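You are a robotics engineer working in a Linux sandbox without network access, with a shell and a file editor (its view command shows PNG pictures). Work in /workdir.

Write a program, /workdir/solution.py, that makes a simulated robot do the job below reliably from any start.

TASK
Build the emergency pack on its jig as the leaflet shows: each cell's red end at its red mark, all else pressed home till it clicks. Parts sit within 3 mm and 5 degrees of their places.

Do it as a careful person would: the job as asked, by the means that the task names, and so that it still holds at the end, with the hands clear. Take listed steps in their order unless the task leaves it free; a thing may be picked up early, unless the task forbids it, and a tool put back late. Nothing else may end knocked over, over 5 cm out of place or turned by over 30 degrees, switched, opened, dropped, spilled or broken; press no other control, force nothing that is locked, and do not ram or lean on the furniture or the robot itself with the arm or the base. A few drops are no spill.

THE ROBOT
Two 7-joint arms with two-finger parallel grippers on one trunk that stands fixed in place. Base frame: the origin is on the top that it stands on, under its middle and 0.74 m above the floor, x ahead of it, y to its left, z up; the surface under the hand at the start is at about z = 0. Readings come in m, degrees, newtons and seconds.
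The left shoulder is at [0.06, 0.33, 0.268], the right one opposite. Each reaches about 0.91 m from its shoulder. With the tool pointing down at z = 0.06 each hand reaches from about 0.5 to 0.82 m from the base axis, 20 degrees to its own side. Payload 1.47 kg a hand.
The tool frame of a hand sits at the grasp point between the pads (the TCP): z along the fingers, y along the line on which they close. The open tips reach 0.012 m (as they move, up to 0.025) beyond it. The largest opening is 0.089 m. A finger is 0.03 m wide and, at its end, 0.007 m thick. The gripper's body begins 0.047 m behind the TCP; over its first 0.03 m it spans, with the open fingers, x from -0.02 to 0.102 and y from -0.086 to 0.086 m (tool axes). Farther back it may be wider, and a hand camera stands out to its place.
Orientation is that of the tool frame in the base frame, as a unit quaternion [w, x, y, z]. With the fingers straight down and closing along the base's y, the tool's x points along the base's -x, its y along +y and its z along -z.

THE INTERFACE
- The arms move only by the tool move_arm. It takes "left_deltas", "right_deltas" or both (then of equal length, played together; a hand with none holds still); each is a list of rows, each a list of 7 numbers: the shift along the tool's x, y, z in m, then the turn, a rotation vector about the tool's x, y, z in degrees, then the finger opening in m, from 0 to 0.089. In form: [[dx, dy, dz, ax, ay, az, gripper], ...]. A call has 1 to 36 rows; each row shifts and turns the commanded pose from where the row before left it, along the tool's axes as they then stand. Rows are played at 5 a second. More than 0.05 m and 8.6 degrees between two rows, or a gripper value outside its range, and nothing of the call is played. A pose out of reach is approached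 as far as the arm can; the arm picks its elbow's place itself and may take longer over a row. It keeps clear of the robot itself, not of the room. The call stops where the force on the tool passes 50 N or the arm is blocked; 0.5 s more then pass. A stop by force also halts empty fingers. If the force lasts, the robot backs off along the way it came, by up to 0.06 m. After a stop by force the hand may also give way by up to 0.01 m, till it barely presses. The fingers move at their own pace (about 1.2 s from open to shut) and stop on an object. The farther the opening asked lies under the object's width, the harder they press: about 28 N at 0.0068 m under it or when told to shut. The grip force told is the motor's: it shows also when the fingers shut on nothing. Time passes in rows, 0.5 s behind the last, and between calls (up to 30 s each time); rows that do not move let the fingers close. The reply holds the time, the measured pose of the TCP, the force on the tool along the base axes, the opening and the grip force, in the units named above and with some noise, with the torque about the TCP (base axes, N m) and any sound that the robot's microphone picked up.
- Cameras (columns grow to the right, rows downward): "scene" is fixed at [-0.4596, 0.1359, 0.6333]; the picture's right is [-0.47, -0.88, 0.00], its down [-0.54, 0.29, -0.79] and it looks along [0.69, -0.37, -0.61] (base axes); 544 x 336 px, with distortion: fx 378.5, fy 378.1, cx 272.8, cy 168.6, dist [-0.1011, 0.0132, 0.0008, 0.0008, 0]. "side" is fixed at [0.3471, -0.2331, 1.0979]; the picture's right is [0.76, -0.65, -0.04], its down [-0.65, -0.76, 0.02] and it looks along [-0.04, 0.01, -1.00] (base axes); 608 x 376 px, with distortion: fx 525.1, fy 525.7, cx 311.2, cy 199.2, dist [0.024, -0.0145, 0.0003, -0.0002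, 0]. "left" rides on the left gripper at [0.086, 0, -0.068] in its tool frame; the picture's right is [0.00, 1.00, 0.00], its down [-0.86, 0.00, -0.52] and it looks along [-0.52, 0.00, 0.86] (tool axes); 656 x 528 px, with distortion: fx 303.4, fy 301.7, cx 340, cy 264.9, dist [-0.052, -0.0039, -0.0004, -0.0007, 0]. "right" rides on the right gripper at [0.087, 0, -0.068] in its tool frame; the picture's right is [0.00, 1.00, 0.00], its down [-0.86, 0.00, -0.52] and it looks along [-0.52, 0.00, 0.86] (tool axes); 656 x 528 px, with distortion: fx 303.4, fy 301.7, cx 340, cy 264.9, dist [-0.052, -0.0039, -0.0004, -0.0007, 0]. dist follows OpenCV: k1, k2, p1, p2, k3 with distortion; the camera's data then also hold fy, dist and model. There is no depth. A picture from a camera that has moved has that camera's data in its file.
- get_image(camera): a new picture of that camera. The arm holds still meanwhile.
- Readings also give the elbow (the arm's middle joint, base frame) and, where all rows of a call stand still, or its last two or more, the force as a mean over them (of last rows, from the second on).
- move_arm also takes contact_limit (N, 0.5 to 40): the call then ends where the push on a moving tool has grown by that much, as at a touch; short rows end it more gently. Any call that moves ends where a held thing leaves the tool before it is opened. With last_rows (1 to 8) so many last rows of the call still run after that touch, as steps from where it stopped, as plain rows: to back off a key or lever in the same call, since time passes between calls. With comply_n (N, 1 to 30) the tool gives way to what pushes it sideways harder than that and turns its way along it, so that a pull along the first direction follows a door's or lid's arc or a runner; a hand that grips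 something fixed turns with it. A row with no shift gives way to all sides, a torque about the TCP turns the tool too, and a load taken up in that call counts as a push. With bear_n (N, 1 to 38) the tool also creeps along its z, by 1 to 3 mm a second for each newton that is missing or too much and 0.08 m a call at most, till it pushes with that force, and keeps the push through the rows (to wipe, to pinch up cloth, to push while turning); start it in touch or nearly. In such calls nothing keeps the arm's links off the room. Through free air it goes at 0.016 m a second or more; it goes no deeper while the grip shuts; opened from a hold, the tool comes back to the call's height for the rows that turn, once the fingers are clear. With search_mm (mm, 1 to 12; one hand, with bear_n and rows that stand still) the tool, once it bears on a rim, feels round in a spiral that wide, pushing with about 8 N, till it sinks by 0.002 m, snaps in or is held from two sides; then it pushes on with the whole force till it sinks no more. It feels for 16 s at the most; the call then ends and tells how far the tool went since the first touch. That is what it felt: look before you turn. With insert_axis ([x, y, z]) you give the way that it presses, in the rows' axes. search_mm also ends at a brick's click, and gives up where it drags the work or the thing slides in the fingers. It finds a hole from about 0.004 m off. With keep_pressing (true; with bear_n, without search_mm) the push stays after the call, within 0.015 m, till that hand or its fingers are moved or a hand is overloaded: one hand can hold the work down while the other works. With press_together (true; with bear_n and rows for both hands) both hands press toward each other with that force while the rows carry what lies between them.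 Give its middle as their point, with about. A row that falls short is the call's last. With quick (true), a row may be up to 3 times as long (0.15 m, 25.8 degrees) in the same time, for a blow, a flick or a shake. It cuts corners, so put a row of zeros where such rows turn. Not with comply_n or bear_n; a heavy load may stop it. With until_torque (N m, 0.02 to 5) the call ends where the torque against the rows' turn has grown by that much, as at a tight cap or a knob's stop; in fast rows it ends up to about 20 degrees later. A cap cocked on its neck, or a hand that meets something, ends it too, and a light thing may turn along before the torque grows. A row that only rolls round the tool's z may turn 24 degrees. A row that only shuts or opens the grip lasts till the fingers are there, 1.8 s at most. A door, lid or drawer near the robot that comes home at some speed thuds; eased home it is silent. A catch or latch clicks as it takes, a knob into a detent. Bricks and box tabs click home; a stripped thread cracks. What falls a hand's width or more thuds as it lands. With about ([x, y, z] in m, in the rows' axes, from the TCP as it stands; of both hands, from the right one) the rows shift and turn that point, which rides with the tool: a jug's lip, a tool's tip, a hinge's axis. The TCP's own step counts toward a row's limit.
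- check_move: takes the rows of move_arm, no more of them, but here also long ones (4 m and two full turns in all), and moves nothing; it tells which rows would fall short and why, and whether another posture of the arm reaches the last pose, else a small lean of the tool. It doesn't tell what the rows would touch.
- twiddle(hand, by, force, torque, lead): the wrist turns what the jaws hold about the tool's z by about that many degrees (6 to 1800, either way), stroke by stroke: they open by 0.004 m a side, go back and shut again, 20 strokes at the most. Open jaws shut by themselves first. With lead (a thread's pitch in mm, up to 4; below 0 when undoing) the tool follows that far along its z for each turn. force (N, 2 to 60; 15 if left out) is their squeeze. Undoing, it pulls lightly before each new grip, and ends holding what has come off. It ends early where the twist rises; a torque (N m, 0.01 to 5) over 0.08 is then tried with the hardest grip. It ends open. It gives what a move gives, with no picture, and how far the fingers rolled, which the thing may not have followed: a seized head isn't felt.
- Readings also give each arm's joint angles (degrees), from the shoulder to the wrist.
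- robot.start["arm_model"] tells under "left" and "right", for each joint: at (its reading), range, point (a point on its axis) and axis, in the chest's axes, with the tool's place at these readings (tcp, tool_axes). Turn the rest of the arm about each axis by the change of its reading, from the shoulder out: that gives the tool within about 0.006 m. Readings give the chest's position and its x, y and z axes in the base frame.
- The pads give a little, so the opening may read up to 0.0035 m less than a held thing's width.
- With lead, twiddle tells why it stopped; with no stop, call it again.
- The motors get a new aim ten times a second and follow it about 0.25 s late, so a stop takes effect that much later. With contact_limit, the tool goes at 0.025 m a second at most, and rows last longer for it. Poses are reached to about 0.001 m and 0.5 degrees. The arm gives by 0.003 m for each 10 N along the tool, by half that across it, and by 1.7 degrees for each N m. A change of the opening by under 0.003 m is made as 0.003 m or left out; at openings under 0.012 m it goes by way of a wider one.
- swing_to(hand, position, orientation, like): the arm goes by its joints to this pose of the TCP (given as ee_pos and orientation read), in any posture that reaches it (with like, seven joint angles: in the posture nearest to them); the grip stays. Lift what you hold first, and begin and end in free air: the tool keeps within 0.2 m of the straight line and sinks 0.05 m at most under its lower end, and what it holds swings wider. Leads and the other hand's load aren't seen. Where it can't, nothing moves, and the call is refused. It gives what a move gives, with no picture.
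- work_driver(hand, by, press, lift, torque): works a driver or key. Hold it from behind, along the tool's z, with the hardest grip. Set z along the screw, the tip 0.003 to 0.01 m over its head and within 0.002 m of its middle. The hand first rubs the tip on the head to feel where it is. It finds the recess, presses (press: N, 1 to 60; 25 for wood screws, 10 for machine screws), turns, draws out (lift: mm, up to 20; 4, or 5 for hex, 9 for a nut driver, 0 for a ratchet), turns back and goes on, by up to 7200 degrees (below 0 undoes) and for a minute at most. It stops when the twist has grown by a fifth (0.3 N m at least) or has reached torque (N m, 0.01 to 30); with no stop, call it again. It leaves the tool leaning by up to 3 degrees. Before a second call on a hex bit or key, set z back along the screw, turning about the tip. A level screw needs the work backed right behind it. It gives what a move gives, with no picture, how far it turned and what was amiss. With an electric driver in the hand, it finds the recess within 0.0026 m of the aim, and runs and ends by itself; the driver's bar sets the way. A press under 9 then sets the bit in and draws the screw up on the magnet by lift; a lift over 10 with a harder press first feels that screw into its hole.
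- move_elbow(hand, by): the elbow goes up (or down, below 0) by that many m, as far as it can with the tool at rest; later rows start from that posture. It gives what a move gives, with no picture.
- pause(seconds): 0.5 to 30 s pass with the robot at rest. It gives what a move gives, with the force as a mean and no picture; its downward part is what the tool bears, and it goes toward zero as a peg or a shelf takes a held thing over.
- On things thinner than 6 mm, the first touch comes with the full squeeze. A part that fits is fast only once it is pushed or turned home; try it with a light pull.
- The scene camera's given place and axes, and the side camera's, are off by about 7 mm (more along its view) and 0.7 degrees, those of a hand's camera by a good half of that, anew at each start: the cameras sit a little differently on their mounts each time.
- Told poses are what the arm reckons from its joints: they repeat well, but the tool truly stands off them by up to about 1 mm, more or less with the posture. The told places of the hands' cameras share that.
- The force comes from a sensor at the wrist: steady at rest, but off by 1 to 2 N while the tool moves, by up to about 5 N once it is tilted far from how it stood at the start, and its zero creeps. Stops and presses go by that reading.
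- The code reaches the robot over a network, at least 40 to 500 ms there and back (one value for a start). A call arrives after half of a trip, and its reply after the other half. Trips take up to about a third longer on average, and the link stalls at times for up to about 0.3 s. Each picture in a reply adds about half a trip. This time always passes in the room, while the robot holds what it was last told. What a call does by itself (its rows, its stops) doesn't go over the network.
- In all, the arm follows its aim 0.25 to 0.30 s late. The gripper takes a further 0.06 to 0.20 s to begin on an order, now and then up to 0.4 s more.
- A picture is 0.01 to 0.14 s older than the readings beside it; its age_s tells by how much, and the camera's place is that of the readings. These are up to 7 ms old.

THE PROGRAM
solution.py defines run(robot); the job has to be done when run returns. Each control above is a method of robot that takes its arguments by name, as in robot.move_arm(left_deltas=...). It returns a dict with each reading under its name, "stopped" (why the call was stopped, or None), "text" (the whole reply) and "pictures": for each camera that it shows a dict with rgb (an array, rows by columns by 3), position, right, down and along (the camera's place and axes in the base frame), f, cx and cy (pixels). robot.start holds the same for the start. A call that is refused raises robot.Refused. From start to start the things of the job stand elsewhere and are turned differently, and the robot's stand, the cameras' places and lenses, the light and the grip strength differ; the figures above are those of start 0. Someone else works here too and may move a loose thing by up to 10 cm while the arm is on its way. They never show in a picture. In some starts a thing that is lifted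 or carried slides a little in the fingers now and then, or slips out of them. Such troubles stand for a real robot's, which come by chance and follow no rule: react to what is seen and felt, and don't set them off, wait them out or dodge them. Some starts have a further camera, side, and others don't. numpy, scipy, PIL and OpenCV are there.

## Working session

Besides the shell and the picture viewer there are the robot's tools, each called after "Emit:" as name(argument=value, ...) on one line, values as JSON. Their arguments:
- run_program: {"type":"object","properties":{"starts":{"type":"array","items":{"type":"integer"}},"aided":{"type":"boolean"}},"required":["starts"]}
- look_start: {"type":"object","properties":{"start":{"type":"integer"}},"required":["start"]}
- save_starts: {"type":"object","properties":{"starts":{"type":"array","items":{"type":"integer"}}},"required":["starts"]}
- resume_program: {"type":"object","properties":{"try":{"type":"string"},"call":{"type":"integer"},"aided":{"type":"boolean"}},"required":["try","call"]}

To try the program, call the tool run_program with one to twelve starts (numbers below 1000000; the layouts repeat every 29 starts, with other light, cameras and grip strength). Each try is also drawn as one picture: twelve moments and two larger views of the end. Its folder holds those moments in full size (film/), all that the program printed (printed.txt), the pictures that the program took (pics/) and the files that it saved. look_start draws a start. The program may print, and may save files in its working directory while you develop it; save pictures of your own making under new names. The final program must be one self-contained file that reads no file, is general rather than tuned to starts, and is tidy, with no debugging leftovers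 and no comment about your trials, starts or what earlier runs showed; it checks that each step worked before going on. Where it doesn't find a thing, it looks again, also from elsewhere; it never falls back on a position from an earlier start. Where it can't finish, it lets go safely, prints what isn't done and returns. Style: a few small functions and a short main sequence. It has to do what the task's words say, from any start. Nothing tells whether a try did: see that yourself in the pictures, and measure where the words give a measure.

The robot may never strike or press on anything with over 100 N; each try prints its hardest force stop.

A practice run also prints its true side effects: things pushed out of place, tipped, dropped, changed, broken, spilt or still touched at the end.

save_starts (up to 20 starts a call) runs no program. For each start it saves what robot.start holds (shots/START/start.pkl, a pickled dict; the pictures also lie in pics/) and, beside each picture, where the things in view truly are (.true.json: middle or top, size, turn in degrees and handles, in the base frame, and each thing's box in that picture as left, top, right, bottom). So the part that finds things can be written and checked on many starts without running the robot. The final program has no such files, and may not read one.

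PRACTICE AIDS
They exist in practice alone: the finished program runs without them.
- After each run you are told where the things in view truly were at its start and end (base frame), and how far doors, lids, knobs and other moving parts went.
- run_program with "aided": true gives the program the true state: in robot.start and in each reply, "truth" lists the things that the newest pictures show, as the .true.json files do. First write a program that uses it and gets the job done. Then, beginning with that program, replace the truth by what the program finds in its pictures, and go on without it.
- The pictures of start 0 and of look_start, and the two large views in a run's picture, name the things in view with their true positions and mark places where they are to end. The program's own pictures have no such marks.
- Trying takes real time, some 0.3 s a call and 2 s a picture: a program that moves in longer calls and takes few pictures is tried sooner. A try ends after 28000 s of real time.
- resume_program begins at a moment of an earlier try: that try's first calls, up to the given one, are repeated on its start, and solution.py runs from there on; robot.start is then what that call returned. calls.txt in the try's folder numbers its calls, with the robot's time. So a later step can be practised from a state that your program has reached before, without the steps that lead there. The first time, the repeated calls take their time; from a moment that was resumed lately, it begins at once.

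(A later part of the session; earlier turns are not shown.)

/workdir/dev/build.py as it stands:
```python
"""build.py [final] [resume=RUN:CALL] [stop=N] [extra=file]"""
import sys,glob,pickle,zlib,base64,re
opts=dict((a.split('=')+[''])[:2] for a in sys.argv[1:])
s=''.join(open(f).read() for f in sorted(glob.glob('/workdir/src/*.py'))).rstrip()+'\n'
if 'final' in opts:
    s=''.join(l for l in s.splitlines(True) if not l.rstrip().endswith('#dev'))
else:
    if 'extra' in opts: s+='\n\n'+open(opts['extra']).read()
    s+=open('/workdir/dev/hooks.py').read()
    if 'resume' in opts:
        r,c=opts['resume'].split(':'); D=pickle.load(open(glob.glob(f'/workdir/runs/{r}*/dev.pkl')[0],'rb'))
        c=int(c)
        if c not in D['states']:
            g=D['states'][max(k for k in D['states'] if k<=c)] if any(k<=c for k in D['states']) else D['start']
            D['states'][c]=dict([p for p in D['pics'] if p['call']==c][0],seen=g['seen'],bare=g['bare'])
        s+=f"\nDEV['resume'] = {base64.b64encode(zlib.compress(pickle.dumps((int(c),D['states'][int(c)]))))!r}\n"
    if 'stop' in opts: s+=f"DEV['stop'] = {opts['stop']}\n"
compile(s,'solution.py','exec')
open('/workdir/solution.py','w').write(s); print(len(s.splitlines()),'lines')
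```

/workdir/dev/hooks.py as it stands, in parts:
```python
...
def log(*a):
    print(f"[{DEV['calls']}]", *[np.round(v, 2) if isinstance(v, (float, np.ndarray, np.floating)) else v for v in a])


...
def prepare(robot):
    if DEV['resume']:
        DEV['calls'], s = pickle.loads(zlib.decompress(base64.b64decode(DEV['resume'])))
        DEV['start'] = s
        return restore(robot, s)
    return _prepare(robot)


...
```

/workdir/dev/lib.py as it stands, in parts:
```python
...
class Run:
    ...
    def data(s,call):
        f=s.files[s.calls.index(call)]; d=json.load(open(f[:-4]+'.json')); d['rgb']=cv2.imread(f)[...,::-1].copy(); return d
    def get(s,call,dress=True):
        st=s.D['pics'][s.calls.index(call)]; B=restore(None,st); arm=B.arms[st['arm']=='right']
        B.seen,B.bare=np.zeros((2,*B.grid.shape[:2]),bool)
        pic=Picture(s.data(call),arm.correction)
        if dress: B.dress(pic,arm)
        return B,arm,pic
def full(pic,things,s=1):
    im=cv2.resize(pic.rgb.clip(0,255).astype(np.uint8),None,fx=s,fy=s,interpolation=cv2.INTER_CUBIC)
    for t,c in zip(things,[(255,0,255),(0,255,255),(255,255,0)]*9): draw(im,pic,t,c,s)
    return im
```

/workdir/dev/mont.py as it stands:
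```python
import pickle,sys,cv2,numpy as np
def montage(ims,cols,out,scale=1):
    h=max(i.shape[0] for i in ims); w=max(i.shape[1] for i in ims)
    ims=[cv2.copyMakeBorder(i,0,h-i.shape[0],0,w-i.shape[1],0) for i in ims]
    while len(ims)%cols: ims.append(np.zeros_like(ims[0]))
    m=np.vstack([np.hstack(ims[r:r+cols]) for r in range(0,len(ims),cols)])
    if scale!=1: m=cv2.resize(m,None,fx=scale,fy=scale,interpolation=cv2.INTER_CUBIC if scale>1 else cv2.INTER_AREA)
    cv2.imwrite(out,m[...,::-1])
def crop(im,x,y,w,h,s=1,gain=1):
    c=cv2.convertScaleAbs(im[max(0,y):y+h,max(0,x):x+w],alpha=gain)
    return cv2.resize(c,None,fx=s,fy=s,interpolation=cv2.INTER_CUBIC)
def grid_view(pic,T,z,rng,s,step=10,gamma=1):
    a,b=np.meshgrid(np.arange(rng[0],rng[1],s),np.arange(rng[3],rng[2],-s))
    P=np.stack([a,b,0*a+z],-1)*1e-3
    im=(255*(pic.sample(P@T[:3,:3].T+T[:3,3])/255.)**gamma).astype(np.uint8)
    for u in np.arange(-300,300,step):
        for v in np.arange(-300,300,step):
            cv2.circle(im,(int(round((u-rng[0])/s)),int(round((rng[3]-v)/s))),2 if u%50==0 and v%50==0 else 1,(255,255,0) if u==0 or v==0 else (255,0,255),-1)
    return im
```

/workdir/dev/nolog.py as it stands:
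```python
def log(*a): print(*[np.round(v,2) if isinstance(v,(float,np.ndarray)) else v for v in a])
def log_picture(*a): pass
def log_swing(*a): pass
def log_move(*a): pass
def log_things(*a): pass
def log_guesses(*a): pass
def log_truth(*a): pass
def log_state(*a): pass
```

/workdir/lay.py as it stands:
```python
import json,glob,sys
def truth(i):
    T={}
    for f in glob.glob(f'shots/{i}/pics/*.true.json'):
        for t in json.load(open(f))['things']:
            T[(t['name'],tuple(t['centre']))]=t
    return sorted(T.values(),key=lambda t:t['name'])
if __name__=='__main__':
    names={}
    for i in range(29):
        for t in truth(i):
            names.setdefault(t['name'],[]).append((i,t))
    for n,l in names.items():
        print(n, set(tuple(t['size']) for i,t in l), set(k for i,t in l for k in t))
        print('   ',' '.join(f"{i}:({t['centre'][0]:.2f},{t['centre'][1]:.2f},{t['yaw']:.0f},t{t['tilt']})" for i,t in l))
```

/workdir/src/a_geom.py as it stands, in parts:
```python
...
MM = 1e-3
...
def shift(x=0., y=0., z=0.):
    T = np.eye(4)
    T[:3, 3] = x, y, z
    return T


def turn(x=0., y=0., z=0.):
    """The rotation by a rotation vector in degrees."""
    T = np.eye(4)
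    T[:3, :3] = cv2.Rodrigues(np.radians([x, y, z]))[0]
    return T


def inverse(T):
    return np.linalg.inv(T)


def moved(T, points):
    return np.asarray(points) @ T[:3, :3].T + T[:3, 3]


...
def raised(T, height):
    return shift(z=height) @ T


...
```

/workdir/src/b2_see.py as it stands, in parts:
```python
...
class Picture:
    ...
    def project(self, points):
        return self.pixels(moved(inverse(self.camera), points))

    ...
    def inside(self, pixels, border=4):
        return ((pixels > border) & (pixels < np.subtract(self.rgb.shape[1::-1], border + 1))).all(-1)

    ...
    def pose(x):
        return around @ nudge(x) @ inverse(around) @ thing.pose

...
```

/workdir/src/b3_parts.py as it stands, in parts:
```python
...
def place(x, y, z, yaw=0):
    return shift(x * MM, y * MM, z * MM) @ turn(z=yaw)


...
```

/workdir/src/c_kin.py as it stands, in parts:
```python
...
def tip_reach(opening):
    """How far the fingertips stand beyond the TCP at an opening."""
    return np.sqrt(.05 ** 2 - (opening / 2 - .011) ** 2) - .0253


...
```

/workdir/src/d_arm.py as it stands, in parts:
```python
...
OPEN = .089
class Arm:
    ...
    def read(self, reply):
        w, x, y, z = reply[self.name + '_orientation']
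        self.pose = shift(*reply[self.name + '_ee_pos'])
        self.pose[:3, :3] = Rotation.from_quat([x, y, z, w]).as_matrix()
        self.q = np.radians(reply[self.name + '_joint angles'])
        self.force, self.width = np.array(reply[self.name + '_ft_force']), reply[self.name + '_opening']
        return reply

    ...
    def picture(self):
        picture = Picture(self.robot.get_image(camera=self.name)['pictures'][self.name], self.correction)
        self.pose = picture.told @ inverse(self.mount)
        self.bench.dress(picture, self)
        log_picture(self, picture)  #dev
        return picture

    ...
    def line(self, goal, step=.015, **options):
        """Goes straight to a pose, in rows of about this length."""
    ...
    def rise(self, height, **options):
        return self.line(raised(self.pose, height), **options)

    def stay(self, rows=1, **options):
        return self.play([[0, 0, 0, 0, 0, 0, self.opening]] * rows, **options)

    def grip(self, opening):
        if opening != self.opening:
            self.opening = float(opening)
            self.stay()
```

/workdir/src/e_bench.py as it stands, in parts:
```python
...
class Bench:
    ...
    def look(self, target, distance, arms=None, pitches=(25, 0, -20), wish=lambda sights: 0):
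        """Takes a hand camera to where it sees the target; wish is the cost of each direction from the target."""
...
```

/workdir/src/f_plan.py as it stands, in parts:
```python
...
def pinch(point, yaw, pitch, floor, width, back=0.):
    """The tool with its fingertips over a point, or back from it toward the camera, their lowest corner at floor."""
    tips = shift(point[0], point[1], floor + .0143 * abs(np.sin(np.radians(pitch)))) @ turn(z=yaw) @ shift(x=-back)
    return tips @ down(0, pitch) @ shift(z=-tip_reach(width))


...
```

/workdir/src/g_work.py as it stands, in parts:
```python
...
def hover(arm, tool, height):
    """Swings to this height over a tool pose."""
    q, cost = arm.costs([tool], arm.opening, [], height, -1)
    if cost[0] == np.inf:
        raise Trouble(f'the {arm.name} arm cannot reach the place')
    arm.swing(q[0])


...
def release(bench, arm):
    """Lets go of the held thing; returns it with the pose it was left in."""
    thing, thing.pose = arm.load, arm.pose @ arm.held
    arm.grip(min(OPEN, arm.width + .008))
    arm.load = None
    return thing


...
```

```bash
cd /workdir; cut -c1-330 runs/011*/printed.txt
```

```text
[73]     r 2 [0. 0. 0.]  z 44.9 F [ 0.5 -1.3 -0.7] w 52.4 26.7 
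time_s: 150.1
left_ee_pos: [0.2094, 0.6481, 0.4131]
left_orientation: [0.0, 0.844, 0.536, 0.0]
left_ft_force: [0.0, 0.2, -0.7]
left_mean force: [0.12, 0.26, -0.32]
left_moment: [-0.04, 0.02, 0.0]
left_opening: 0.0888
left_grasp_force: 0.1
left_joint angles: [-63.6, -22.0, -0.9, 108.0, -0.3, 93.9, 0.3]
left_elbow: [0.0322, 0.2761, 0.559]
right_ee_pos: [0.3649, 0.1041, 0.0449]
right_orientation: [-0.001, -0.672, 0.741, 0.002]
right_ft_force: [0.5, -1.3, -0.7]
right_mean force: [0.46, -1.26, -0.68]
right_moment: [0.08, 0.08, 0.03]
right_opening: 0.0524
right_grasp_force: 26.7
right_joint angles: [64.6, 26.8, -10.3, 114.1, 7.8, 39.8, 145.0]
right_elbow: [0.1451, -0.173, 0.506]
right joints allow a turn about the tool's z of: [60.0, -360.0]
chest position: [-0.0001, 0.0001, 0.2679]
chest axes: [[1.0, 0.0, 0.0], [0.0, 1.0, 0.0], [0.0, 0.0, 1.0]]
['stopped', 'text', 'time_s', 'left_ee_pos', 'left_orientation', 'left_ft_force', 'left_mean force', 'left_moment', 'left_opening', 'left_grasp_force', 'left_joint angles', 'left_elbow', 'right_ee_pos', 'right_orientation', 'right_ft_force', 'right_mean force', 'right_moment', 'right_opening', 'right_grasp_force', 'right_joint a
[73]       pos [364.9 104.1  44.9] rot [-0.7   0.06 -0.05] M [0.08, 0.08, 0.03]
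[74]     r 12 [0. 0. 0.] {'bear_n': 10, 'comply_n': 1} z 36.5 F [-2.2 -1.5 10.4] w 52.4 27.5 
[74]       pos [364.5 103.7  36.5] rot [-0.8  -0.35  0.18] M [0.0, -0.16, 0.09]
[75]     r 12 [0. 0. 0.] {'bear_n': 20, 'comply_n': 1} z 36.2 F [-2.9 -2.6 22.1] w 52.4 27.3 
[75]       pos [364.5 103.7  36.2] rot [ 0.09 -0.47  0.27] M [-0.04, 0.35, 0.1]
[76]     r 12 [0. 0. 0.] {'bear_n': 38, 'comply_n': 1} z 36.0 F [-0.5 -0.5 39.4] w 52.4 28.0 
[76]       pos [364.6 103.9  36. ] rot [-0.48 -0.52  0.27] M [-0.06, 1.26, 0.42]
time_s: 159.9
left_ee_pos: [0.2092, 0.6481, 0.4133]
left_orientation: [0.001, 0.844, 0.536, 0.0]
left_ft_force: [0.1, 0.4, -0.2]
left_mean force: [0.1, 0.24, -0.24]
left_moment: [-0.06, 0.02, 0.0]
left_opening: 0.0888
left_grasp_force: 0.0
left_joint angles: [-63.6, -22.0, -0.9, 108.0, -0.3, 93.9, 0.3]
left_elbow: [0.0322, 0.2761, 0.559]
right_ee_pos: [0.3646, 0.1039, 0.036]
right_orientation: [0.004, -0.674, 0.739, 0.0]
right_ft_force: [-0.5, -0.5, 39.4]
right_mean force: [-1.24, -2.12, 35.3]
right_moment: [-0.06, 1.26, 0.42]
right_opening: 0.0524
right_grasp_force: 28.0
right_joint angles: [65.0, 27.6, -10.4, 114.8, 7.6, 37.8, 145.1]
right_elbow: [0.145, -0.1701, 0.5039]
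right joints allow a turn about the tool's z of: [60.0, -360.0]
chest position: [-0.0002, 0.0001, 0.2679]
chest axes: [[1.0, 0.0, 0.0004], [0.0, 1.0, 0.0001], [-0.0004, -0.0001, 1.0]]
[77]     r 3 [0. 0. 0.]  z 36.0 F [-1.3  0.1 37.3] w 52.4 27.1 
[77]       pos [364.6 103.9  36. ] rot [-0.57 -0.6   0.1 ] M [0.11, 0.42, 0.12]
[78]     r 3 [0. 0. 0.]  z 36.0 F [-2.   0.  37.9] w 52.4 27.8 
[78]       pos [364.6 103.9  36. ] rot [-0.57 -0.6   0.1 ] M [0.02, 0.42, 0.13]
[79]     r 3 [0. 0. 2.]  z 36.0 F [-2.1 -1.7 42.7] w 52.4 28.0 
[79]       pos [364.6 103.9  36. ] rot [-0.57 -0.6   0.1 ] M [-0.44, 1.3, 0.42]
[80]     r 3 [0. 0. 2.]  z 35.8 F [-3.3 -3.1 43.4] w 52.4 27.7 
[80]       pos [364.7 103.7  35.8] rot [-0.48 -0.52  0.11] M [0.24, 0.76, 0.28]
[81]     r 3 [0. 0. 2.]  z 36.1 F [ 0.1 -0.5  1.3] w 52.4 27.3 stops so far: 1, the hardest at 52 N | stopped in row 3 (right hand): the force on the tool passed its limit at 52 N (the readings are from after the stop); the commanded pose is now the measured one
[81]       pos [364.3 103.4  36.1] rot [-0.64 -0.35  0.27] M [-0.06, 0.14, 0.02]
[83]     r 3 [ 0.  0. -3.]  z 38.4 F [ 0.4 -0.1 -1.5] w 52.4 27.6 stops so far: 1, the hardest at 52 N
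[83]       pos [364.4 103.4  38.4] rot [-0.48 -0.52  0.11] M [0.01, 0.05, -0.01]
[84]     r 3 [ 0.  0. -3.]  z 41.2 F [ 0.4 -0.4 -1. ] w 52.4 27.6 stops so far: 1, the hardest at 52 N
[84]       pos [364.2 103.4  41.2] rot [-0.48 -0.52  0.11] M [0.05, 0.06, -0.01]
[85]     r 3 [ 0.  0. -3.]  z 44.7 F [ 0.5 -0.5 -1.1] w 52.4 27.1 stops so far: 1, the hardest at 52 N
[85]       pos [364.2 103.2  44.7] rot [-0.48 -0.52  0.11] M [0.07, 0.07, -0.01]
[86]     r 3 [ 0.  0. -3.]  z 47.7 F [ 0.2  0.1 -1. ] w 52.4 26.7 stops so far: 1, the hardest at 52 N
[86]       pos [364.2 103.5  47.7] rot [-0.48 -0.52  0.11] M [-0.02, 0.03, -0.01]
[87]     r 3 [ 0.  0. -3.]  z 50.6 F [ 0.4  0.3 -1.2] w 52.4 27.6 stops so far: 1, the hardest at 52 N
[87]       pos [364.2 103.4  50.6] rot [-0.48 -0.52  0.11] M [-0.04, 0.06, -0.01]
[88]     r 3 [ 0.  0. -3.]  z 53.3 F [ 0.3 -0.1 -1. ] w 52.4 27.6 stops so far: 1, the hardest at 52 N
[88]       pos [364.2 103.3  53.3] rot [-0.48 -0.52  0.11] M [0.02, 0.03, -0.01]
[89]     r 3 [ 0.  0. -3.]  z 57.1 F [ 0.6 -0.1 -1.3] w 52.4 27.6 stops so far: 1, the hardest at 52 N
[89]       pos [364.3 103.3  57.1] rot [-0.48 -0.52  0.11] M [0.01, 0.08, -0.01]
[90]     r 3 [ 0.  0. -3.]  z 59.5 F [ 0.4 -0.2 -1. ] w 52.4 27.4 stops so far: 1, the hardest at 52 N
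[90]       pos [363.7 103.4  59.5] rot [-0.48 -0.52  0.11] M [0.02, 0.06, -0.01]
[91]     r 3 [ 0.  0. -3.]  z 62.4 F [ 0.5 -0.3 -0.9] w 52.4 27.3 stops so far: 1, the hardest at 52 N
[91]       pos [364.  103.5  62.4] rot [-0.48 -0.52  0.11] M [0.05, 0.07, -0.01]
[92]     r 3 [ 0.  0. -3.]  z 65.2 F [ 0.5  0.1 -1. ] w 52.4 27.2 stops so far: 1, the hardest at 52 N
[92]       pos [364.  103.6  65.2] rot [-0.48 -0.52  0.11] M [-0.02, 0.06, -0.01]
[93] END t 183.4 cpu 0.68
```

```bash
cd /workdir; cat > /tmp/x.py <<'E'
def run(robot):
    bench = prepare(robot); arm = bench.arms[1]
    arm.read(robot.start)
    arm.stay(12,bear_n=10,comply_n=1)
    arm.line(arm.pose@shift(z=-.003))
    t=release(bench,arm); t.pose=bench.jig.pose@place(0,0,10); bench.seated.append(t)
    arm.rise(.06); arm.grip(0)
    def go(T):
        hover(arm,T,.03); arm.line(raised(T,.008))
    def at(x,y,z,yaw=0): return bench.jig.pose@pinch((x*MM,y*MM),yaw,0,z*MM,0)
    for x,y,z in ((0,-80,0),(0,-40,8),(-60,0,13)):
        go(at(x,y,z)); arm.stay(10,bear_n=6,comply_n=1); log('TOUCH',x,y,(arm.pose[2,3]-tip_reach(0))*1e3); arm.rise(.04)
    for x,y,z in ((-105,0,13),(102,0,13)):
        go(at(x,y,z,90)); 
        for f in (10,25,38):
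            r=arm.stay(10,bear_n=f,comply_n=1); log('PRESS',x,y,(arm.pose[2,3]-tip_reach(0))*1e3, r.get('sounds'), [k for k in r if 'left' not in k and 'right' not in k])
        arm.rise(.05)
    arm.grip(OPEN)
    for x in (-135,135):
      for way in (270, 180 if x<0 else 0):
        side=bench.jig.pose[:3,:3]@turn(z=way)[:3,0]
        try: bench.look(moved(bench.jig.pose,(x*MM,0,.012)),.11,None,(-20,-30,-40),lambda s: 3-4*s@side)
        except Trouble as e: log(e)
    L=bench.leaflet.pose
    for x in (-.12,0,.12):
        try: bench.look(moved(L,(x,.23,0)),.17,None,(-10,-20,-30,0),lambda s: 3-4*s@L[:3,2])
        except Trouble as e: log(e)
E
python3 dev/build.py resume=010:72 extra=/tmp/x.py
```

```text
1644 lines
```

Emit:
resume_program(try="010_start15", call=72, aided=true)

```text
start 15: the program ran to its end; ended at 203 s after 26 calls; force stops 2, the hardest at 66 N; side effects: ep case is still touched; picture: runs/012_start15/film.png
truly, at the start (base frame, m): white pack case middle [0.228, 0.219, 0.008], turned 64.0 degrees; charger board middle [0.416, 0.363, 0.01], turned -123.0 degrees; yellow cell middle [0.237, -0.09, 0.015], turned -95.0 degrees; yellow cell middle [0.232, -0.138, 0.015], turned -95.0 degrees; yellow cell middle [0.228, -0.186, 0.015], turned -95.0 degrees; blue relay middle [0.439, 0.502, 0.009], turned 10.0 degrees; red fuse middle [0.439, 0.063, 0.006], turned 175.0 degrees; orange mains terminal middle [0.439, 0.545, 0.007], turned -109.0 degrees; green lamp terminal middle [0.322, 0.422, 0.007], turned -143.0 degrees; cord grip middle [0.475, 0.203, 0.006], turned 65.0 degrees; cord grip middle [0.491, 0.284, 0.006], turned -13.0 degrees; long pack lid middle [0.425, -0.186, 0.015], turned -76.0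 degrees; grey terminal cover middle [0.383, -0.341, 0.015], turned -139.0 degrees; red test button middle [0.174, 0.003, 0.007], turned -29.0 degrees; green charge lens middle [0.488, 0.103, 0.007], turned -65.0 degrees; emergency pack leaflet middle [0.622, 0.142, 0.133], turned -95.0 degrees
truly, at the end (base frame, m): white pack case middle [0.366, 0.106, 0.045], turned -95.0 degrees; charger board middle [0.416, 0.363, 0.01], turned -123.0 degrees; yellow cell middle [0.237, -0.09, 0.015], turned -95.0 degrees; yellow cell middle [0.232, -0.138, 0.015], turned -95.0 degrees; yellow cell middle [0.228, -0.186, 0.015], turned -95.0 degrees; blue relay middle [0.439, 0.502, 0.009], turned 10.0 degrees; red fuse middle [0.439, 0.063, 0.006], turned 175.0 degrees; orange mains terminal middle [0.439, 0.545, 0.007], turned -109.0 degrees; green lamp terminal middle [0.322, 0.422, 0.007], turned -143.0 degrees; cord grip middle [0.475, 0.203, 0.006], turned 65.0 degrees; cord grip middle [0.491, 0.284, 0.006], turned -13.0 degrees; long pack lid middle [0.425, -0.186, 0.015], turned -76.0 degrees; grey terminal cover middle [0.383, -0.341, 0.015], turned -139.0 degrees; red test button middle [0.174, 0.003, 0.007], turned -29.0 degrees; green charge lens middle [0.488, 0.103, 0.007], turned -65.0 degrees; emergency pack leaflet middle [0.622, 0.142, 0.133], turned -95.0 degrees
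12]  z 38.9 F [ 0.3  0.  -0.2] w 0.0 16.5 
[85]     r 10 [0. 0. 0.] {'bear_n': 6, 'comply_n': 1} z 34.2 F [0.5 0.4 5.8] w 0.0 16.4 
[85] TOUCH 0 -40 10.73
[86]     r 3 [  0.01   0.11 -40.  ]  z 71.2 F [ 0.6  0.1 -0.1] w 0.0 16.5 
[88]     r 2 [-0.44 -0.22 21.83]  z 46.7 F [ 0.6 -0.8  2.5] w 0.0 16.9 
[89]     r 10 [0. 0. 0.] {'bear_n': 6, 'comply_n': 1} z 46.5 F [-0.3 -0.9  6.7] w 0.0 22.0 
[89] TOUCH -60 0 23.03
[90]     r 3 [  0.46   0.09 -40.  ]  z 81.7 F [ 0.4  0.1 -0.5] w 0.0 16.6 
[93]     r 2 [ 0.21 -0.11 22.43]  z 45.4 F [0.2 0.7 2.8] w 0.0 16.7 
[94]     r 10 [0. 0. 0.] {'bear_n': 10, 'comply_n': 1} z 45.3 F [-0.3 -0.4 10.2] w 0.0 16.9 
[94] PRESS -105 0 21.83 None ['stopped', 'text', 'time_s', 'chest position', 'chest axes', 'truth', 'pictures']
[95]     r 10 [0. 0. 0.] {'bear_n': 25, 'comply_n': 1} z 45.1 F [ 0.3  0.  24.1] w 0.0 16.7 
[95] PRESS -105 0 21.63 None ['stopped', 'text', 'time_s', 'chest position', 'chest axes', 'truth', 'pictures']
[96]     r 10 [0. 0. 0.] {'bear_n': 38, 'comply_n': 1} z 44.9 F [ 0.5 -1.2 37.6] w 0.0 16.8 
[96] PRESS -105 0 21.43 None ['stopped', 'text', 'time_s', 'chest position', 'chest axes', 'truth', 'pictures']
[97]     r 4 [  0.05   2.9  -49.92]  z 38.6 F [ 0.1 -0.2  2. ] w 0.0 16.5 stops so far: 1, the hardest at 50 N | stopped in row 3 (right hand): the force on the tool passed its limit at 50 N (the readings are from after the stop); the commanded pose is now the measured one
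[98] SWING right [  3.25  17.65   6.3  -27.87  -1.3    3.41   7.78] stopped (right hand): the force on the tool passed its limit at 66 N (the readings are from after the stop); the commanded pose is now the measured one
Traceback (most recent call last):
  File "solution.py", line 1636, in run
    _run(Counted(robot))
    ~~~~^^^^^^^^^^^^^^^^
  File "solution.py", line 1495, in run
    go(at(x,y,z,90));
    ~~^^^^^^^^^^^^^^
  File "solution.py", line 1490, in go
    hover(arm,T,.03); arm.line(raised(T,.008))
    ~~~~~^^^^^^^^^^^
  File "solution.py", line 1337, in hover
    arm.swing(q[0])
    ~~~~~~~~~^^^^^^
  File "solution.py", line 897, in swing
    self.swing_once(q)
    ~~~~~~~~~~~~~~~^^^
  File "solution.py", line 909, in swing_once
    raise Trouble(f'the {self.name} arm was stopped: {reply["stopped"]}')
<run_path>.Trouble: the right arm was stopped: stopped (right hand): the force on the tool passed its limit at 66 N (the readings are from after the stop); the commanded pose is now the measured one

[98] END t 202.5 cpu 0.85
```

```bash
cd /workdir; cut -c1-330 runs/012*/printed.txt
```

```text
[73]     r 12 [0. 0. 0.] {'bear_n': 10, 'comply_n': 1} z 36.5 F [ 1.9 -1.5  9.3] w 52.4 26.8 
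[74]     r 1 [-0.  0. -3.]  z 36.5 F [0.3 0.1 6.8] w 52.4 27.1 
[75]     r 1 [0. 0. 0.]  z 36.3 F [ 0.5 -0.2  0.1] w 60.4 0.1 
[76]     r 5 [  0.17  -0.01 -60.  ]  z 92.5 F [ 0.2 -0.1 -0.6] w 60.4 0.1 
[77]     r 1 [0. 0. 0.]  z 92.5 F [ 0.2 -0.2 -0.3] w 0.0 16.9 
[80]     r 2 [-0.74 -0.55 22.03]  z 31.5 F [ 0.6 -0.5 -0.1] w 0.0 16.7 
[81]     r 10 [0. 0. 0.] {'bear_n': 6, 'comply_n': 1} z 24.3 F [0.5 0.6 4.2] w 0.0 16.8 
[81] TOUCH 0 -80 0.83
[82]     r 3 [ -0.05   0.17 -40.  ]  z 60.4 F [ 0.4  0.  -0.3] w 0.0 16.2 
[84]     r 2 [-0.35 -0.4  22.12]  z 38.9 F [ 0.3  0.  -0.2] w 0.0 16.5 
[85]     r 10 [0. 0. 0.] {'bear_n': 6, 'comply_n': 1} z 34.2 F [0.5 0.4 5.8] w 0.0 16.4 
[85] TOUCH 0 -40 10.73
[86]     r 3 [  0.01   0.11 -40.  ]  z 71.2 F [ 0.6  0.1 -0.1] w 0.0 16.5 
[88]     r 2 [-0.44 -0.22 21.83]  z 46.7 F [ 0.6 -0.8  2.5] w 0.0 16.9 
[89]     r 10 [0. 0. 0.] {'bear_n': 6, 'comply_n': 1} z 46.5 F [-0.3 -0.9  6.7] w 0.0 22.0 
[89] TOUCH -60 0 23.03
[90]     r 3 [  0.46   0.09 -40.  ]  z 81.7 F [ 0.4  0.1 -0.5] w 0.0 16.6 
[93]     r 2 [ 0.21 -0.11 22.43]  z 45.4 F [0.2 0.7 2.8] w 0.0 16.7 
[94]     r 10 [0. 0. 0.] {'bear_n': 10, 'comply_n': 1} z 45.3 F [-0.3 -0.4 10.2] w 0.0 16.9 
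[94] PRESS -105 0 21.83 None ['stopped', 'text', 'time_s', 'chest position', 'chest axes', 'truth', 'pictures']
[95]     r 10 [0. 0. 0.] {'bear_n': 25, 'comply_n': 1} z 45.1 F [ 0.3  0.  24.1] w 0.0 16.7 
[95] PRESS -105 0 21.63 None ['stopped', 'text', 'time_s', 'chest position', 'chest axes', 'truth', 'pictures']
[96]     r 10 [0. 0. 0.] {'bear_n': 38, 'comply_n': 1} z 44.9 F [ 0.5 -1.2 37.6] w 0.0 16.8 
[96] PRESS -105 0 21.43 None ['stopped', 'text', 'time_s', 'chest position', 'chest axes', 'truth', 'pictures']
[97]     r 4 [  0.05   2.9  -49.92]  z 38.6 F [ 0.1 -0.2  2. ] w 0.0 16.5 stops so far: 1, the hardest at 50 N | stopped in row 3 (right hand): the force on the tool passed its limit at 50 N (the readings are from after the stop); the commanded pose is now the measured one
[98] SWING right [  3.25  17.65   6.3  -27.87  -1.3    3.41   7.78] stopped (right hand): the force on the tool passed its limit at 66 N (the readings are from after the stop); the commanded pose is now the measured one
Traceback (most recent call last):
  File "solution.py", line 1636, in run
    _run(Counted(robot))
    ~~~~^^^^^^^^^^^^^^^^
  File "solution.py", line 1495, in run
    go(at(x,y,z,90));
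    ~~^^^^^^^^^^^^^^
  File "solution.py", line 1490, in go
    hover(arm,T,.03); arm.line(raised(T,.008))
    ~~~~~^^^^^^^^^^^
  File "solution.py", line 1337, in hover
    arm.swing(q[0])
    ~~~~~~~~~^^^^^^
  File "solution.py", line 897, in swing
    self.swing_once(q)
    ~~~~~~~~~~~~~~~^^^
  File "solution.py", line 909, in swing_once
    raise Trouble(f'the {self.name} arm was stopped: {reply["stopped"]}')
<run_path>.Trouble: the right arm was stopped: stopped (right hand): the force on the tool passed its limit at 66 N (the readings are from after the stop); the commanded pose is now the measured one

[98] END t 202.5 cpu 0.85
```

```bash
cd /workdir; ./r <<'E'
from lib import *
R=Run(10)
best=[]
for c in R.calls:
    B,arm,pic=R.get(c)
    P=moved(B.leaflet.pose,np.array([(x,y,0) for x in np.linspace(-.2,.2,9) for y in np.linspace(0,.32,9)]))
    px=pic.project(P); ins=pic.inside(px)&(moved(inverse(pic.camera),P)[:,2]>.05)
    best.append((c,ins.mean().round(2)))
print(best)
E
ls runs/004_start8/pics runs/006_start4/pics runs/007_start23/pics runs/008_start25/pics | grep png | tr '\n' ' '; ls pics start0/pics
```

```text
[(7, np.float64(0.02)), (11, np.float64(0.07)), (13, np.float64(0.2)), (15, np.float64(1.0)), (17, np.float64(0.54)), (21, np.float64(0.05)), (23, np.float64(0.07)), (25, np.float64(0.37)), (27, np.float64(1.0)), (29, np.float64(0.54)), (31, np.float64(0.38)), (34, np.float64(0.0)), (38, np.float64(0.2)), (41, np.float64(0.3)), (45, np.float64(0.01)), (50, np.float64(0.0)), (52, np.float64(0.0)), (58, np.float64(0.0)), (65, np.float64(0.11)), (68, np.float64(0.1)), (72, np.float64(0.1)), (78, np.float64(0.11)), (83, np.float64(0.0)), (88, np.float64(0.11)), (95, np.float64(0.1)), (98, np.float64(0.07)), (102, np.float64(0.07)), (108, np.float64(0.11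))]
000_left.png 000_right.png 000_scene.png 000_side.png 003_left.png 006_left.png 008_left.png 010_left.png 012_left.png 015_left.png 017_left.png 020_left.png 022_left.png 024_left.png 027_left.png 029_left.png 000_left.png 000_right.png 000_scene.png 000_side.png 004_left.png 006_left.png 009_left.png 011_left.png 014_left.png 016_left.png 019_left.png 021_left.png 024_left.png 026_left.png 029_left.png 031_left.png 034_left.png 036_left.png 039_left.png 041_left.png 044_left.png 046_left.png 051_right.png 053_right.png 056_right.png 060_right.png 062_right.png 065_right.png 067_right.png 069_right.png 071_right.png 073_right.png 076_right.png 079_right.png 082_right.png 084_right.png 087_right.png 089_right.png 091_right.png 093_right.png 096_right.png 098_right.png 100_right.png 102_right.png 000_left.png 000_right.png 000_scene.png 000_side.png 006_right.png 009_right.png 011_right.png 013_right.png 016_right.png 018_right.png 022_right.png 023_left.png 025_right.png 026_left.png 029_right.png 030_left.png 032_right.png 033_left.png 036_right.png 037_left.png 039_right.png 040_left.png 045_right.png 047_right.png 050_right.png 052_right.png 054_right.png 057_right.png 059_right.png 061_right.png 064_right.png 069_left.png 071_left.png 073_left.png 000_left.png 000_right.png 000_scene.png 000_side.png 004_right.png 007_right.png 011_right.png 013_right.png 015_right.png 017_right.png 020_right.png 024_right.png 028_right.png 030_right.png 032_right.png 035_right.png 037_right.png 040_right.png 042_right.png 044_right.png 047_right.png 051_right.png 056_right.png 059_right.png 061_right.png 064_right.png 066_right.png 071_right.png 075_right.png 077_left.png 081_left.png 084_left.png 088_left.png 091_left.png 096_left.png 101_left.png 106_left.png 110_left.png 113_left.png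 118_left.png 121_left.png 125_left.png 128_left.png 131_left.png pics:

start0/pics:
000_left.json
000_left.png
000_right.json
000_right.png
000_scene.json
000_scene.png
000_side.json
000_side.png
```

```bash
cd /workdir; ./r <<'E'
import cv2,glob,numpy as np
from mont import *
fs=sorted(glob.glob('runs/004_start8/pics/0*_left.png'))[1:]
montage([cv2.imread(f)[...,::-1] for f in fs],4,'view/a.png',.6)
print(fs)
E
```

```text
['runs/004_start8/pics/003_left.png', 'runs/004_start8/pics/006_left.png', 'runs/004_start8/pics/008_left.png', 'runs/004_start8/pics/010_left.png', 'runs/004_start8/pics/012_left.png', 'runs/004_start8/pics/015_left.png', 'runs/004_start8/pics/017_left.png', 'runs/004_start8/pics/020_left.png', 'runs/004_start8/pics/022_left.png', 'runs/004_start8/pics/024_left.png', 'runs/004_start8/pics/027_left.png', 'runs/004_start8/pics/029_left.png']
```

View /workdir/view/a.png

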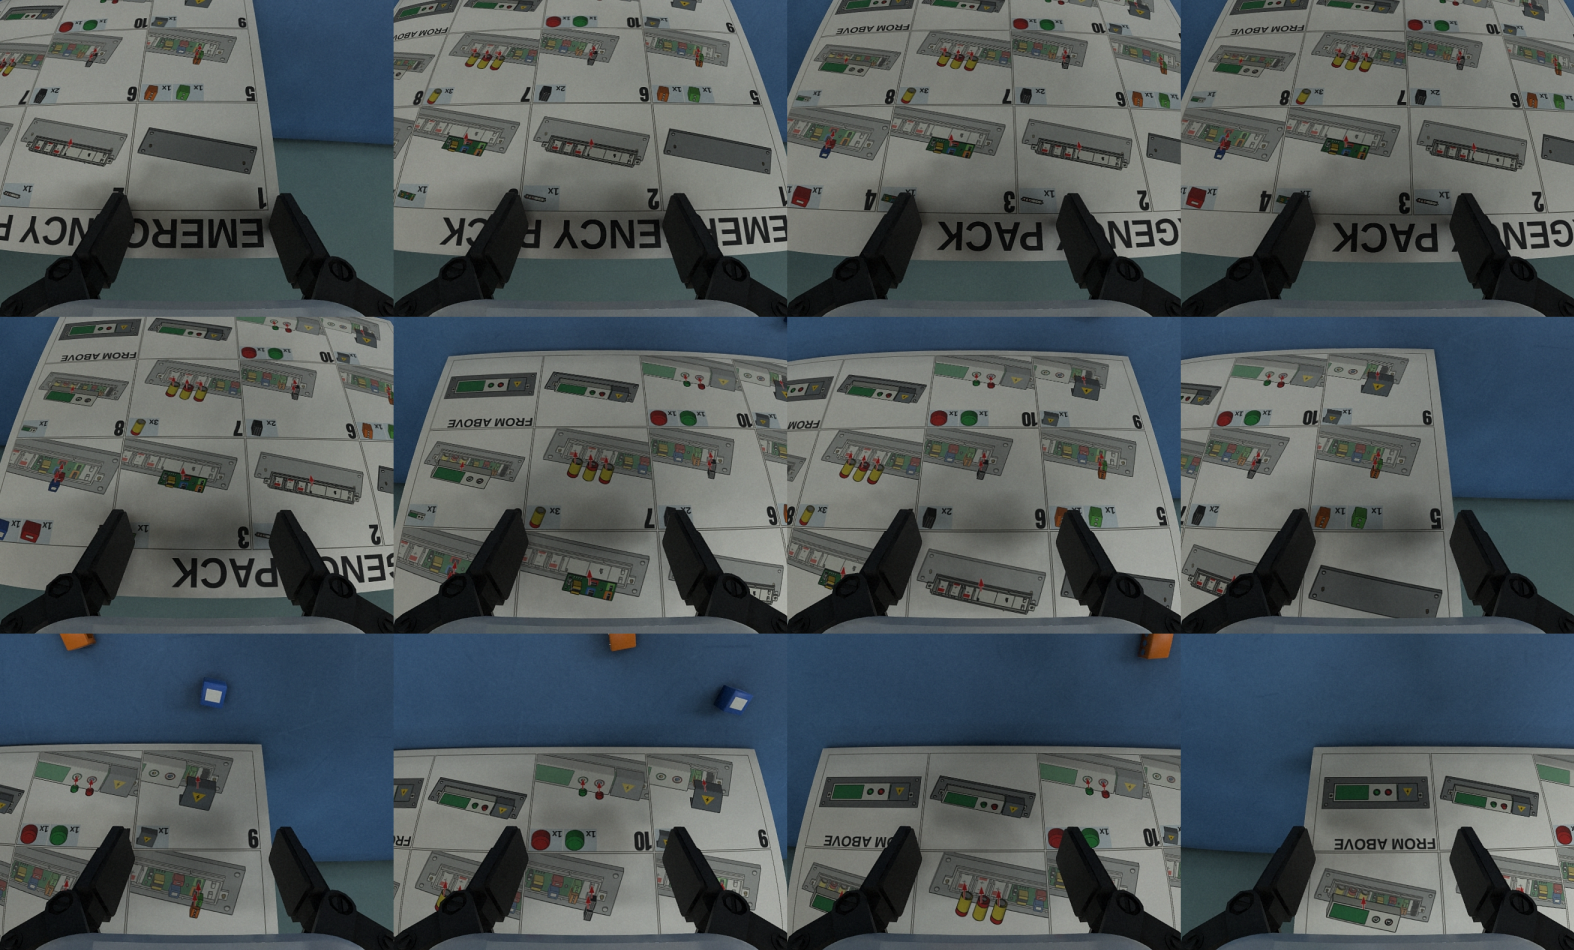

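```bash
cd /workdir; cat > /tmp/x.py <<'E'
def run(robot):
    bench = prepare(robot); arm = bench.arms[1]
    arm.read(robot.start)
    arm.stay(12,bear_n=10,comply_n=1)
    arm.stay(8,bear_n=1,comply_n=1)
    t=release(bench,arm); t.pose=bench.jig.pose@place(0,0,10); bench.seated.append(t)
    arm.rise(.06); arm.grip(0)
    def go(T):
        hover(arm,T,.03); arm.line(raised(T,.008))
    def at(x,y,z,yaw=0): return bench.jig.pose@pinch((x*MM,y*MM),yaw,0,z*MM,0)
    for x,y,z,yaw in ((150,-25,8,90),(150,-100,0,90)):
        go(at(x,y,z,yaw)); arm.stay(10,bear_n=6); log('TOUCH',x,y,(arm.pose[2,3]-tip_reach(0))*1e3); arm.picture(); arm.rise(.04)
    arm.grip(OPEN)
    for x,y,ways in ((135,-10,(270,0,330,300)),(0,-35,(270,)),(-135,-10,(270,180))):
      for way in ways:
        side=bench.jig.pose[:3,:3]@turn(z=way)[:3,0]
        try: bench.look(moved(bench.jig.pose,(x*MM,y*MM,.012)),.12,[arm],(20,35,45,52),lambda s: 3-5*s@side)
        except Trouble as e: log(e)
E
python3 dev/build.py resume=010:72 extra=/tmp/x.py
```

```text
1635 lines
```

Emit:
resume_program(try="010_start15", call=72, aided=true)

```text
start 15: the program ran to its end; ended at 218 s after 37 calls; force stops 0; side effects: none; picture: runs/013_start15/film.png
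truly, at the start (base frame, m): white pack case middle [0.228, 0.219, 0.008], turned 64.0 degrees; charger board middle [0.416, 0.363, 0.01], turned -123.0 degrees; yellow cell middle [0.237, -0.09, 0.015], turned -95.0 degrees; yellow cell middle [0.232, -0.138, 0.015], turned -95.0 degrees; yellow cell middle [0.228, -0.186, 0.015], turned -95.0 degrees; blue relay middle [0.439, 0.502, 0.009], turned 10.0 degrees; red fuse middle [0.439, 0.063, 0.006], turned 175.0 degrees; orange mains terminal middle [0.439, 0.545, 0.007], turned -109.0 degrees; green lamp terminal middle [0.322, 0.422, 0.007], turned -143.0 degrees; cord grip middle [0.475, 0.203, 0.006], turned 65.0 degrees; cord grip middle [0.491, 0.284, 0.006], turned -13.0 degrees; long pack lid middle [0.425, -0.186, 0.015], turned -76.0 degrees; grey terminal cover middle [0.383, -0.341, 0.015], turned -139.0 degrees; red test button middle [0.174, 0.003, 0.007], turned -29.0 degrees; green charge lens middle [0.488, 0.103, 0.007], turned -65.0 degrees; emergency pack leaflet middle [0.622, 0.142, 0.133], turned -95.0 degrees
truly, at the end (base frame, m): white pack case middle [0.365, 0.11, 0.018], turned -95.0 degrees; charger board middle [0.416, 0.363, 0.01], turned -123.0 degrees; yellow cell middle [0.237, -0.09, 0.015], turned -95.0 degrees; yellow cell middle [0.232, -0.138, 0.015], turned -95.0 degrees; yellow cell middle [0.228, -0.186, 0.015], turned -95.0 degrees; blue relay middle [0.439, 0.502, 0.009], turned 10.0 degrees; red fuse middle [0.439, 0.063, 0.006], turned 175.0 degrees; orange mains terminal middle [0.439, 0.545, 0.007], turned -109.0 degrees; green lamp terminal middle [0.322, 0.422, 0.007], turned -143.0 degrees; cord grip middle [0.475, 0.203, 0.006], turned 65.0 degrees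; cord grip middle [0.491, 0.284, 0.006], turned -13.0 degrees; long pack lid middle [0.425, -0.186, 0.015], turned -76.0 degrees; grey terminal cover middle [0.383, -0.341, 0.015], turned -139.0 degrees; red test button middle [0.174, 0.003, 0.007], turned -29.0 degrees; green charge lens middle [0.488, 0.103, 0.007], turned -65.0 degrees; emergency pack leaflet middle [0.622, 0.142, 0.133], turned -95.0 degrees
[73]     r 12 [0. 0. 0.] {'bear_n': 10, 'comply_n': 1} z 36.6 F [ 1.8 -1.   7.9] w 52.4 26.9 
[74]     r 8 [0. 0. 0.] {'bear_n': 1, 'comply_n': 1} z 37.8 F [ 2.  -0.9  1. ] w 52.4 27.2 
[75]     r 1 [0. 0. 0.]  z 37.0 F [ 0.6 -0.5  0.1] w 60.4 0.0 
[76]     r 5 [ -1.48   1.08 -59.97]  z 97.6 F [ 0.2 -0.3 -0.1] w 60.4 0.1 
[77]     r 1 [0. 0. 0.]  z 97.6 F [ 0.2 -0.2 -0.2] w 0.0 17.0 
[80]     r 2 [ 0.42 -0.08 22.33]  z 39.0 F [ 0.2 -0.2 -0.3] w 0.0 16.5 
[81]     r 10 [0. 0. 0.] {'bear_n': 6} z 34.4 F [-1.4 -0.1  4.4] w 0.0 16.9 
[81] TOUCH 150 -25 10.93
[83]     r 3 [  0.01   0.09 -40.  ]  z 71.8 F [ 0.4  0.1 -0.5] w 0.0 16.7 
[86]     r 2 [-0.06 -0.6  22.32]  z 31.3 F [ 0.3 -0.1  0. ] w 0.0 16.8 
[87]     r 10 [0. 0. 0.] {'bear_n': 6} z 24.4 F [-1.2 -2.1  5.7] w 0.0 16.8 
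[87] TOUCH 150 -100 0.93
[89]     r 3 [  0.03   0.01 -40.  ]  z 62.6 F [ 0.4 -0.2 -0.4] w 0.0 16.5 
[90]     r 1 [0. 0. 0.]  z 62.6 F [ 0.5  0.  -0.2] w 88.8 0.1 
[109] END t 217.4 cpu 3.48
```

```bash
cd /workdir; ./r <<'E'
from lib import *
R=Run(13); print(R.calls)
ims=[]
for c in R.calls[:9]:
    B,arm,pic=R.get(c); ims.append(full(pic,[],1))
montage(ims,3,'view/a.png',1)
E
```

```text
[82, 88, 93, 96, 98, 102, 104, 106, 109]
```

View /workdir/view/a.png

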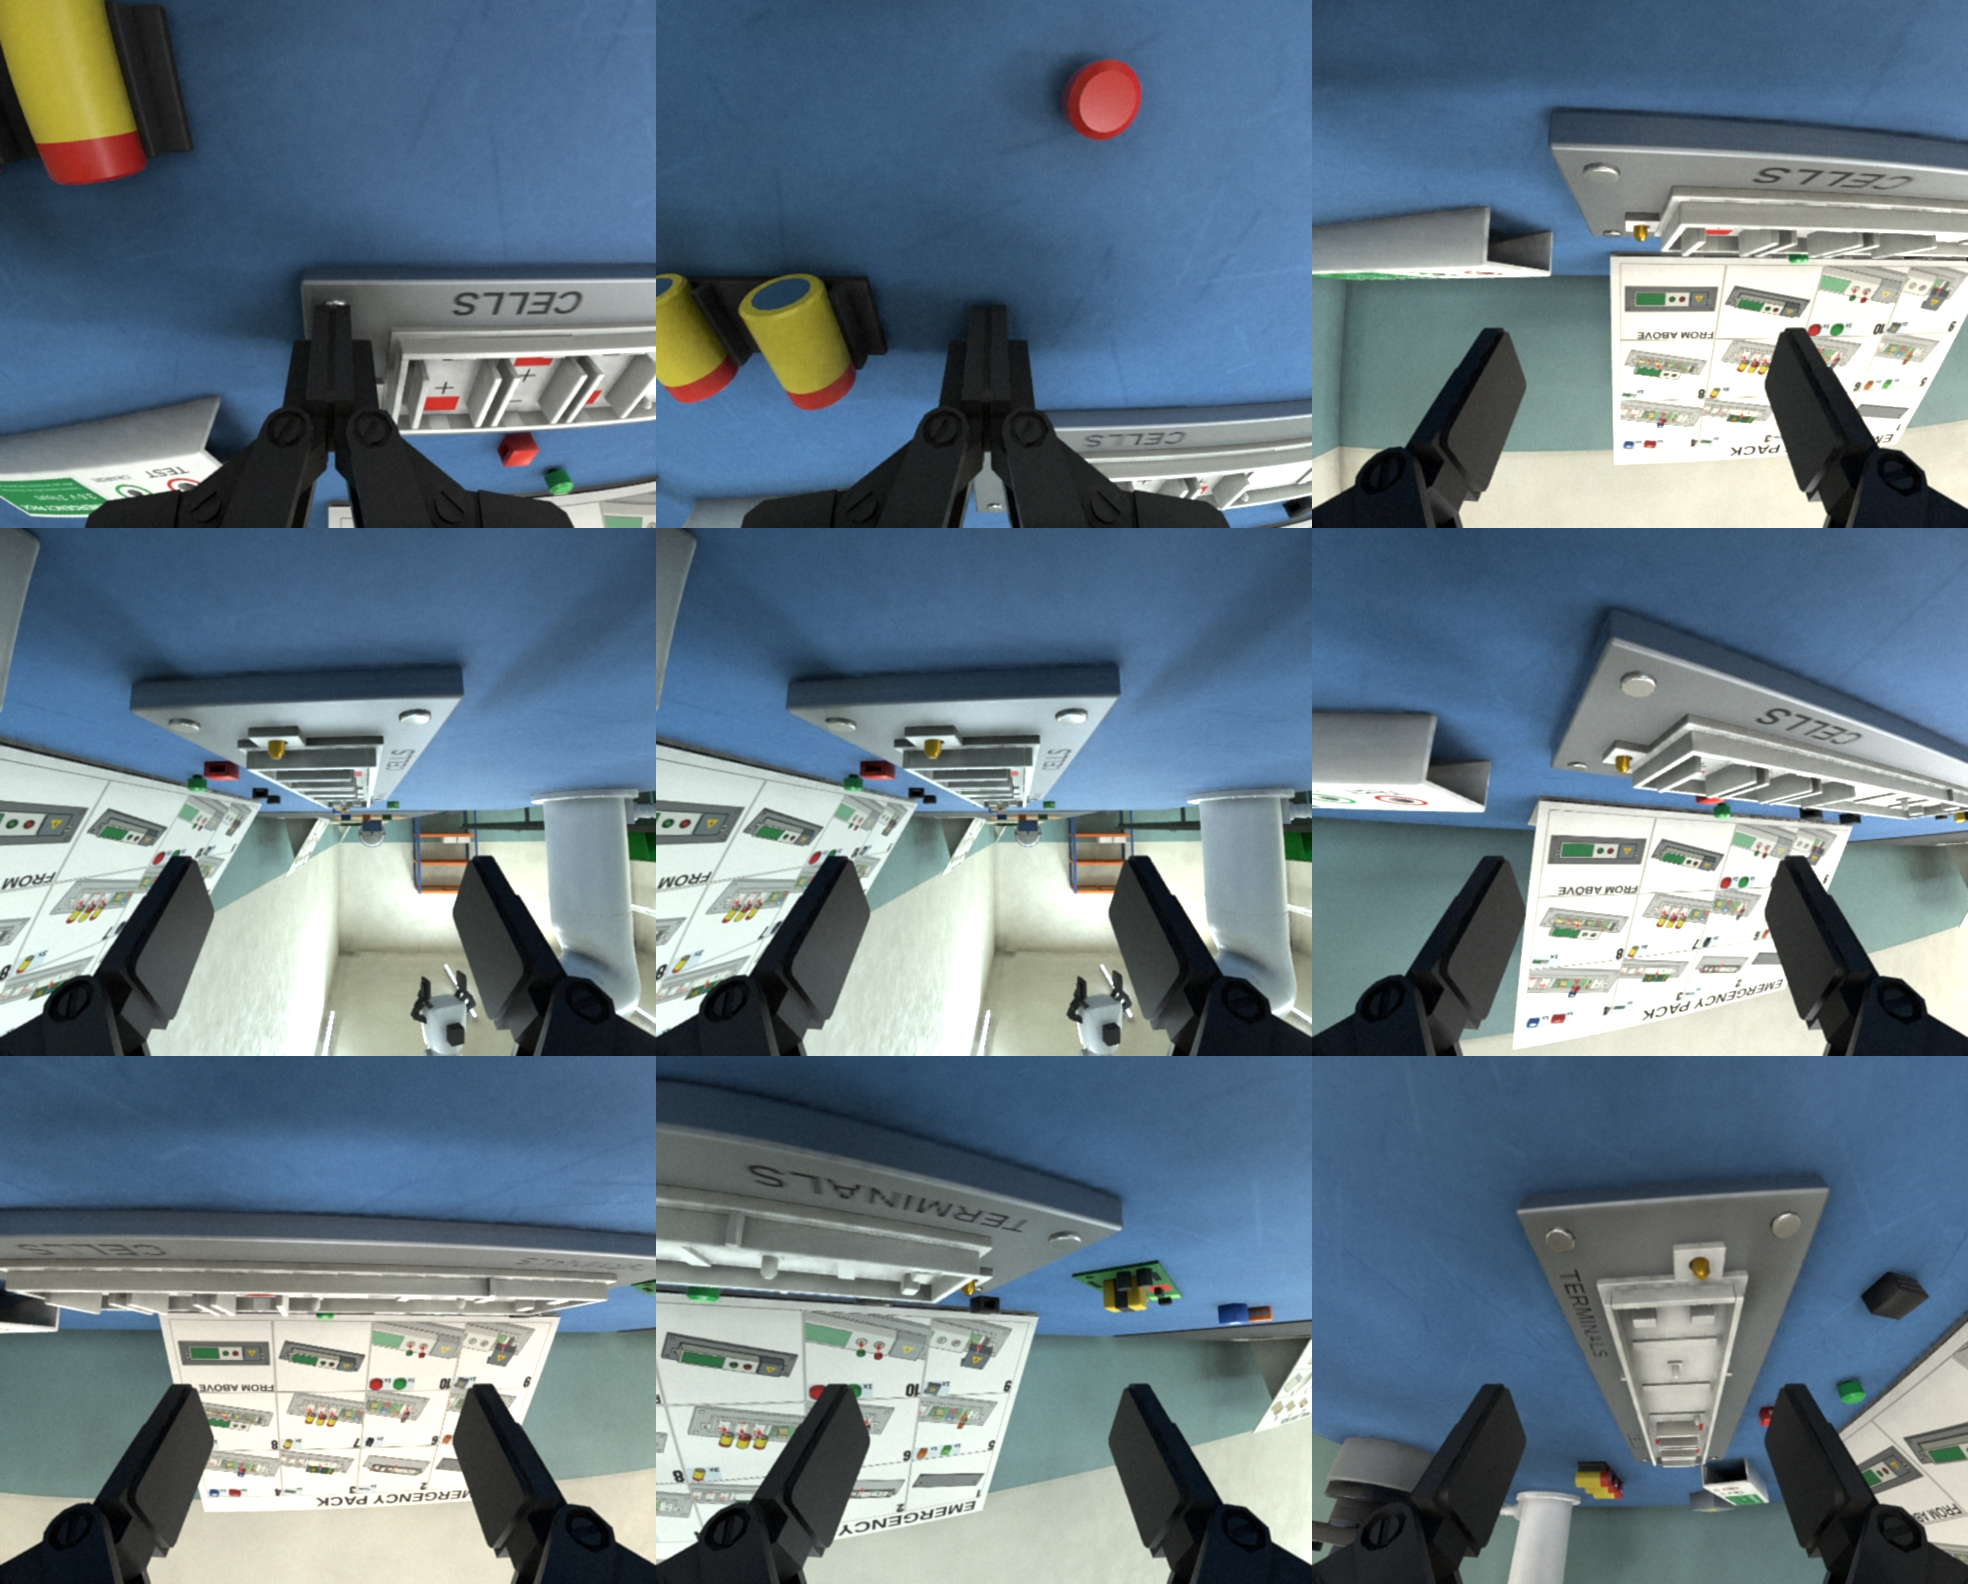

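```bash
cd /workdir; ./r <<'E'
from lib import *
R=Run(13)
ims=[]
for c,(x,y) in ((96,(215,170)),(102,(270,165)),(109,(320,155)),(106,(130,140))):
    im=R.data(c)['rgb']; ims.append(crop(im,x,y,130,100,7)[::-1,::-1])
montage(ims,2,'view/a.png',1)
E
```

```text
(no output)
```

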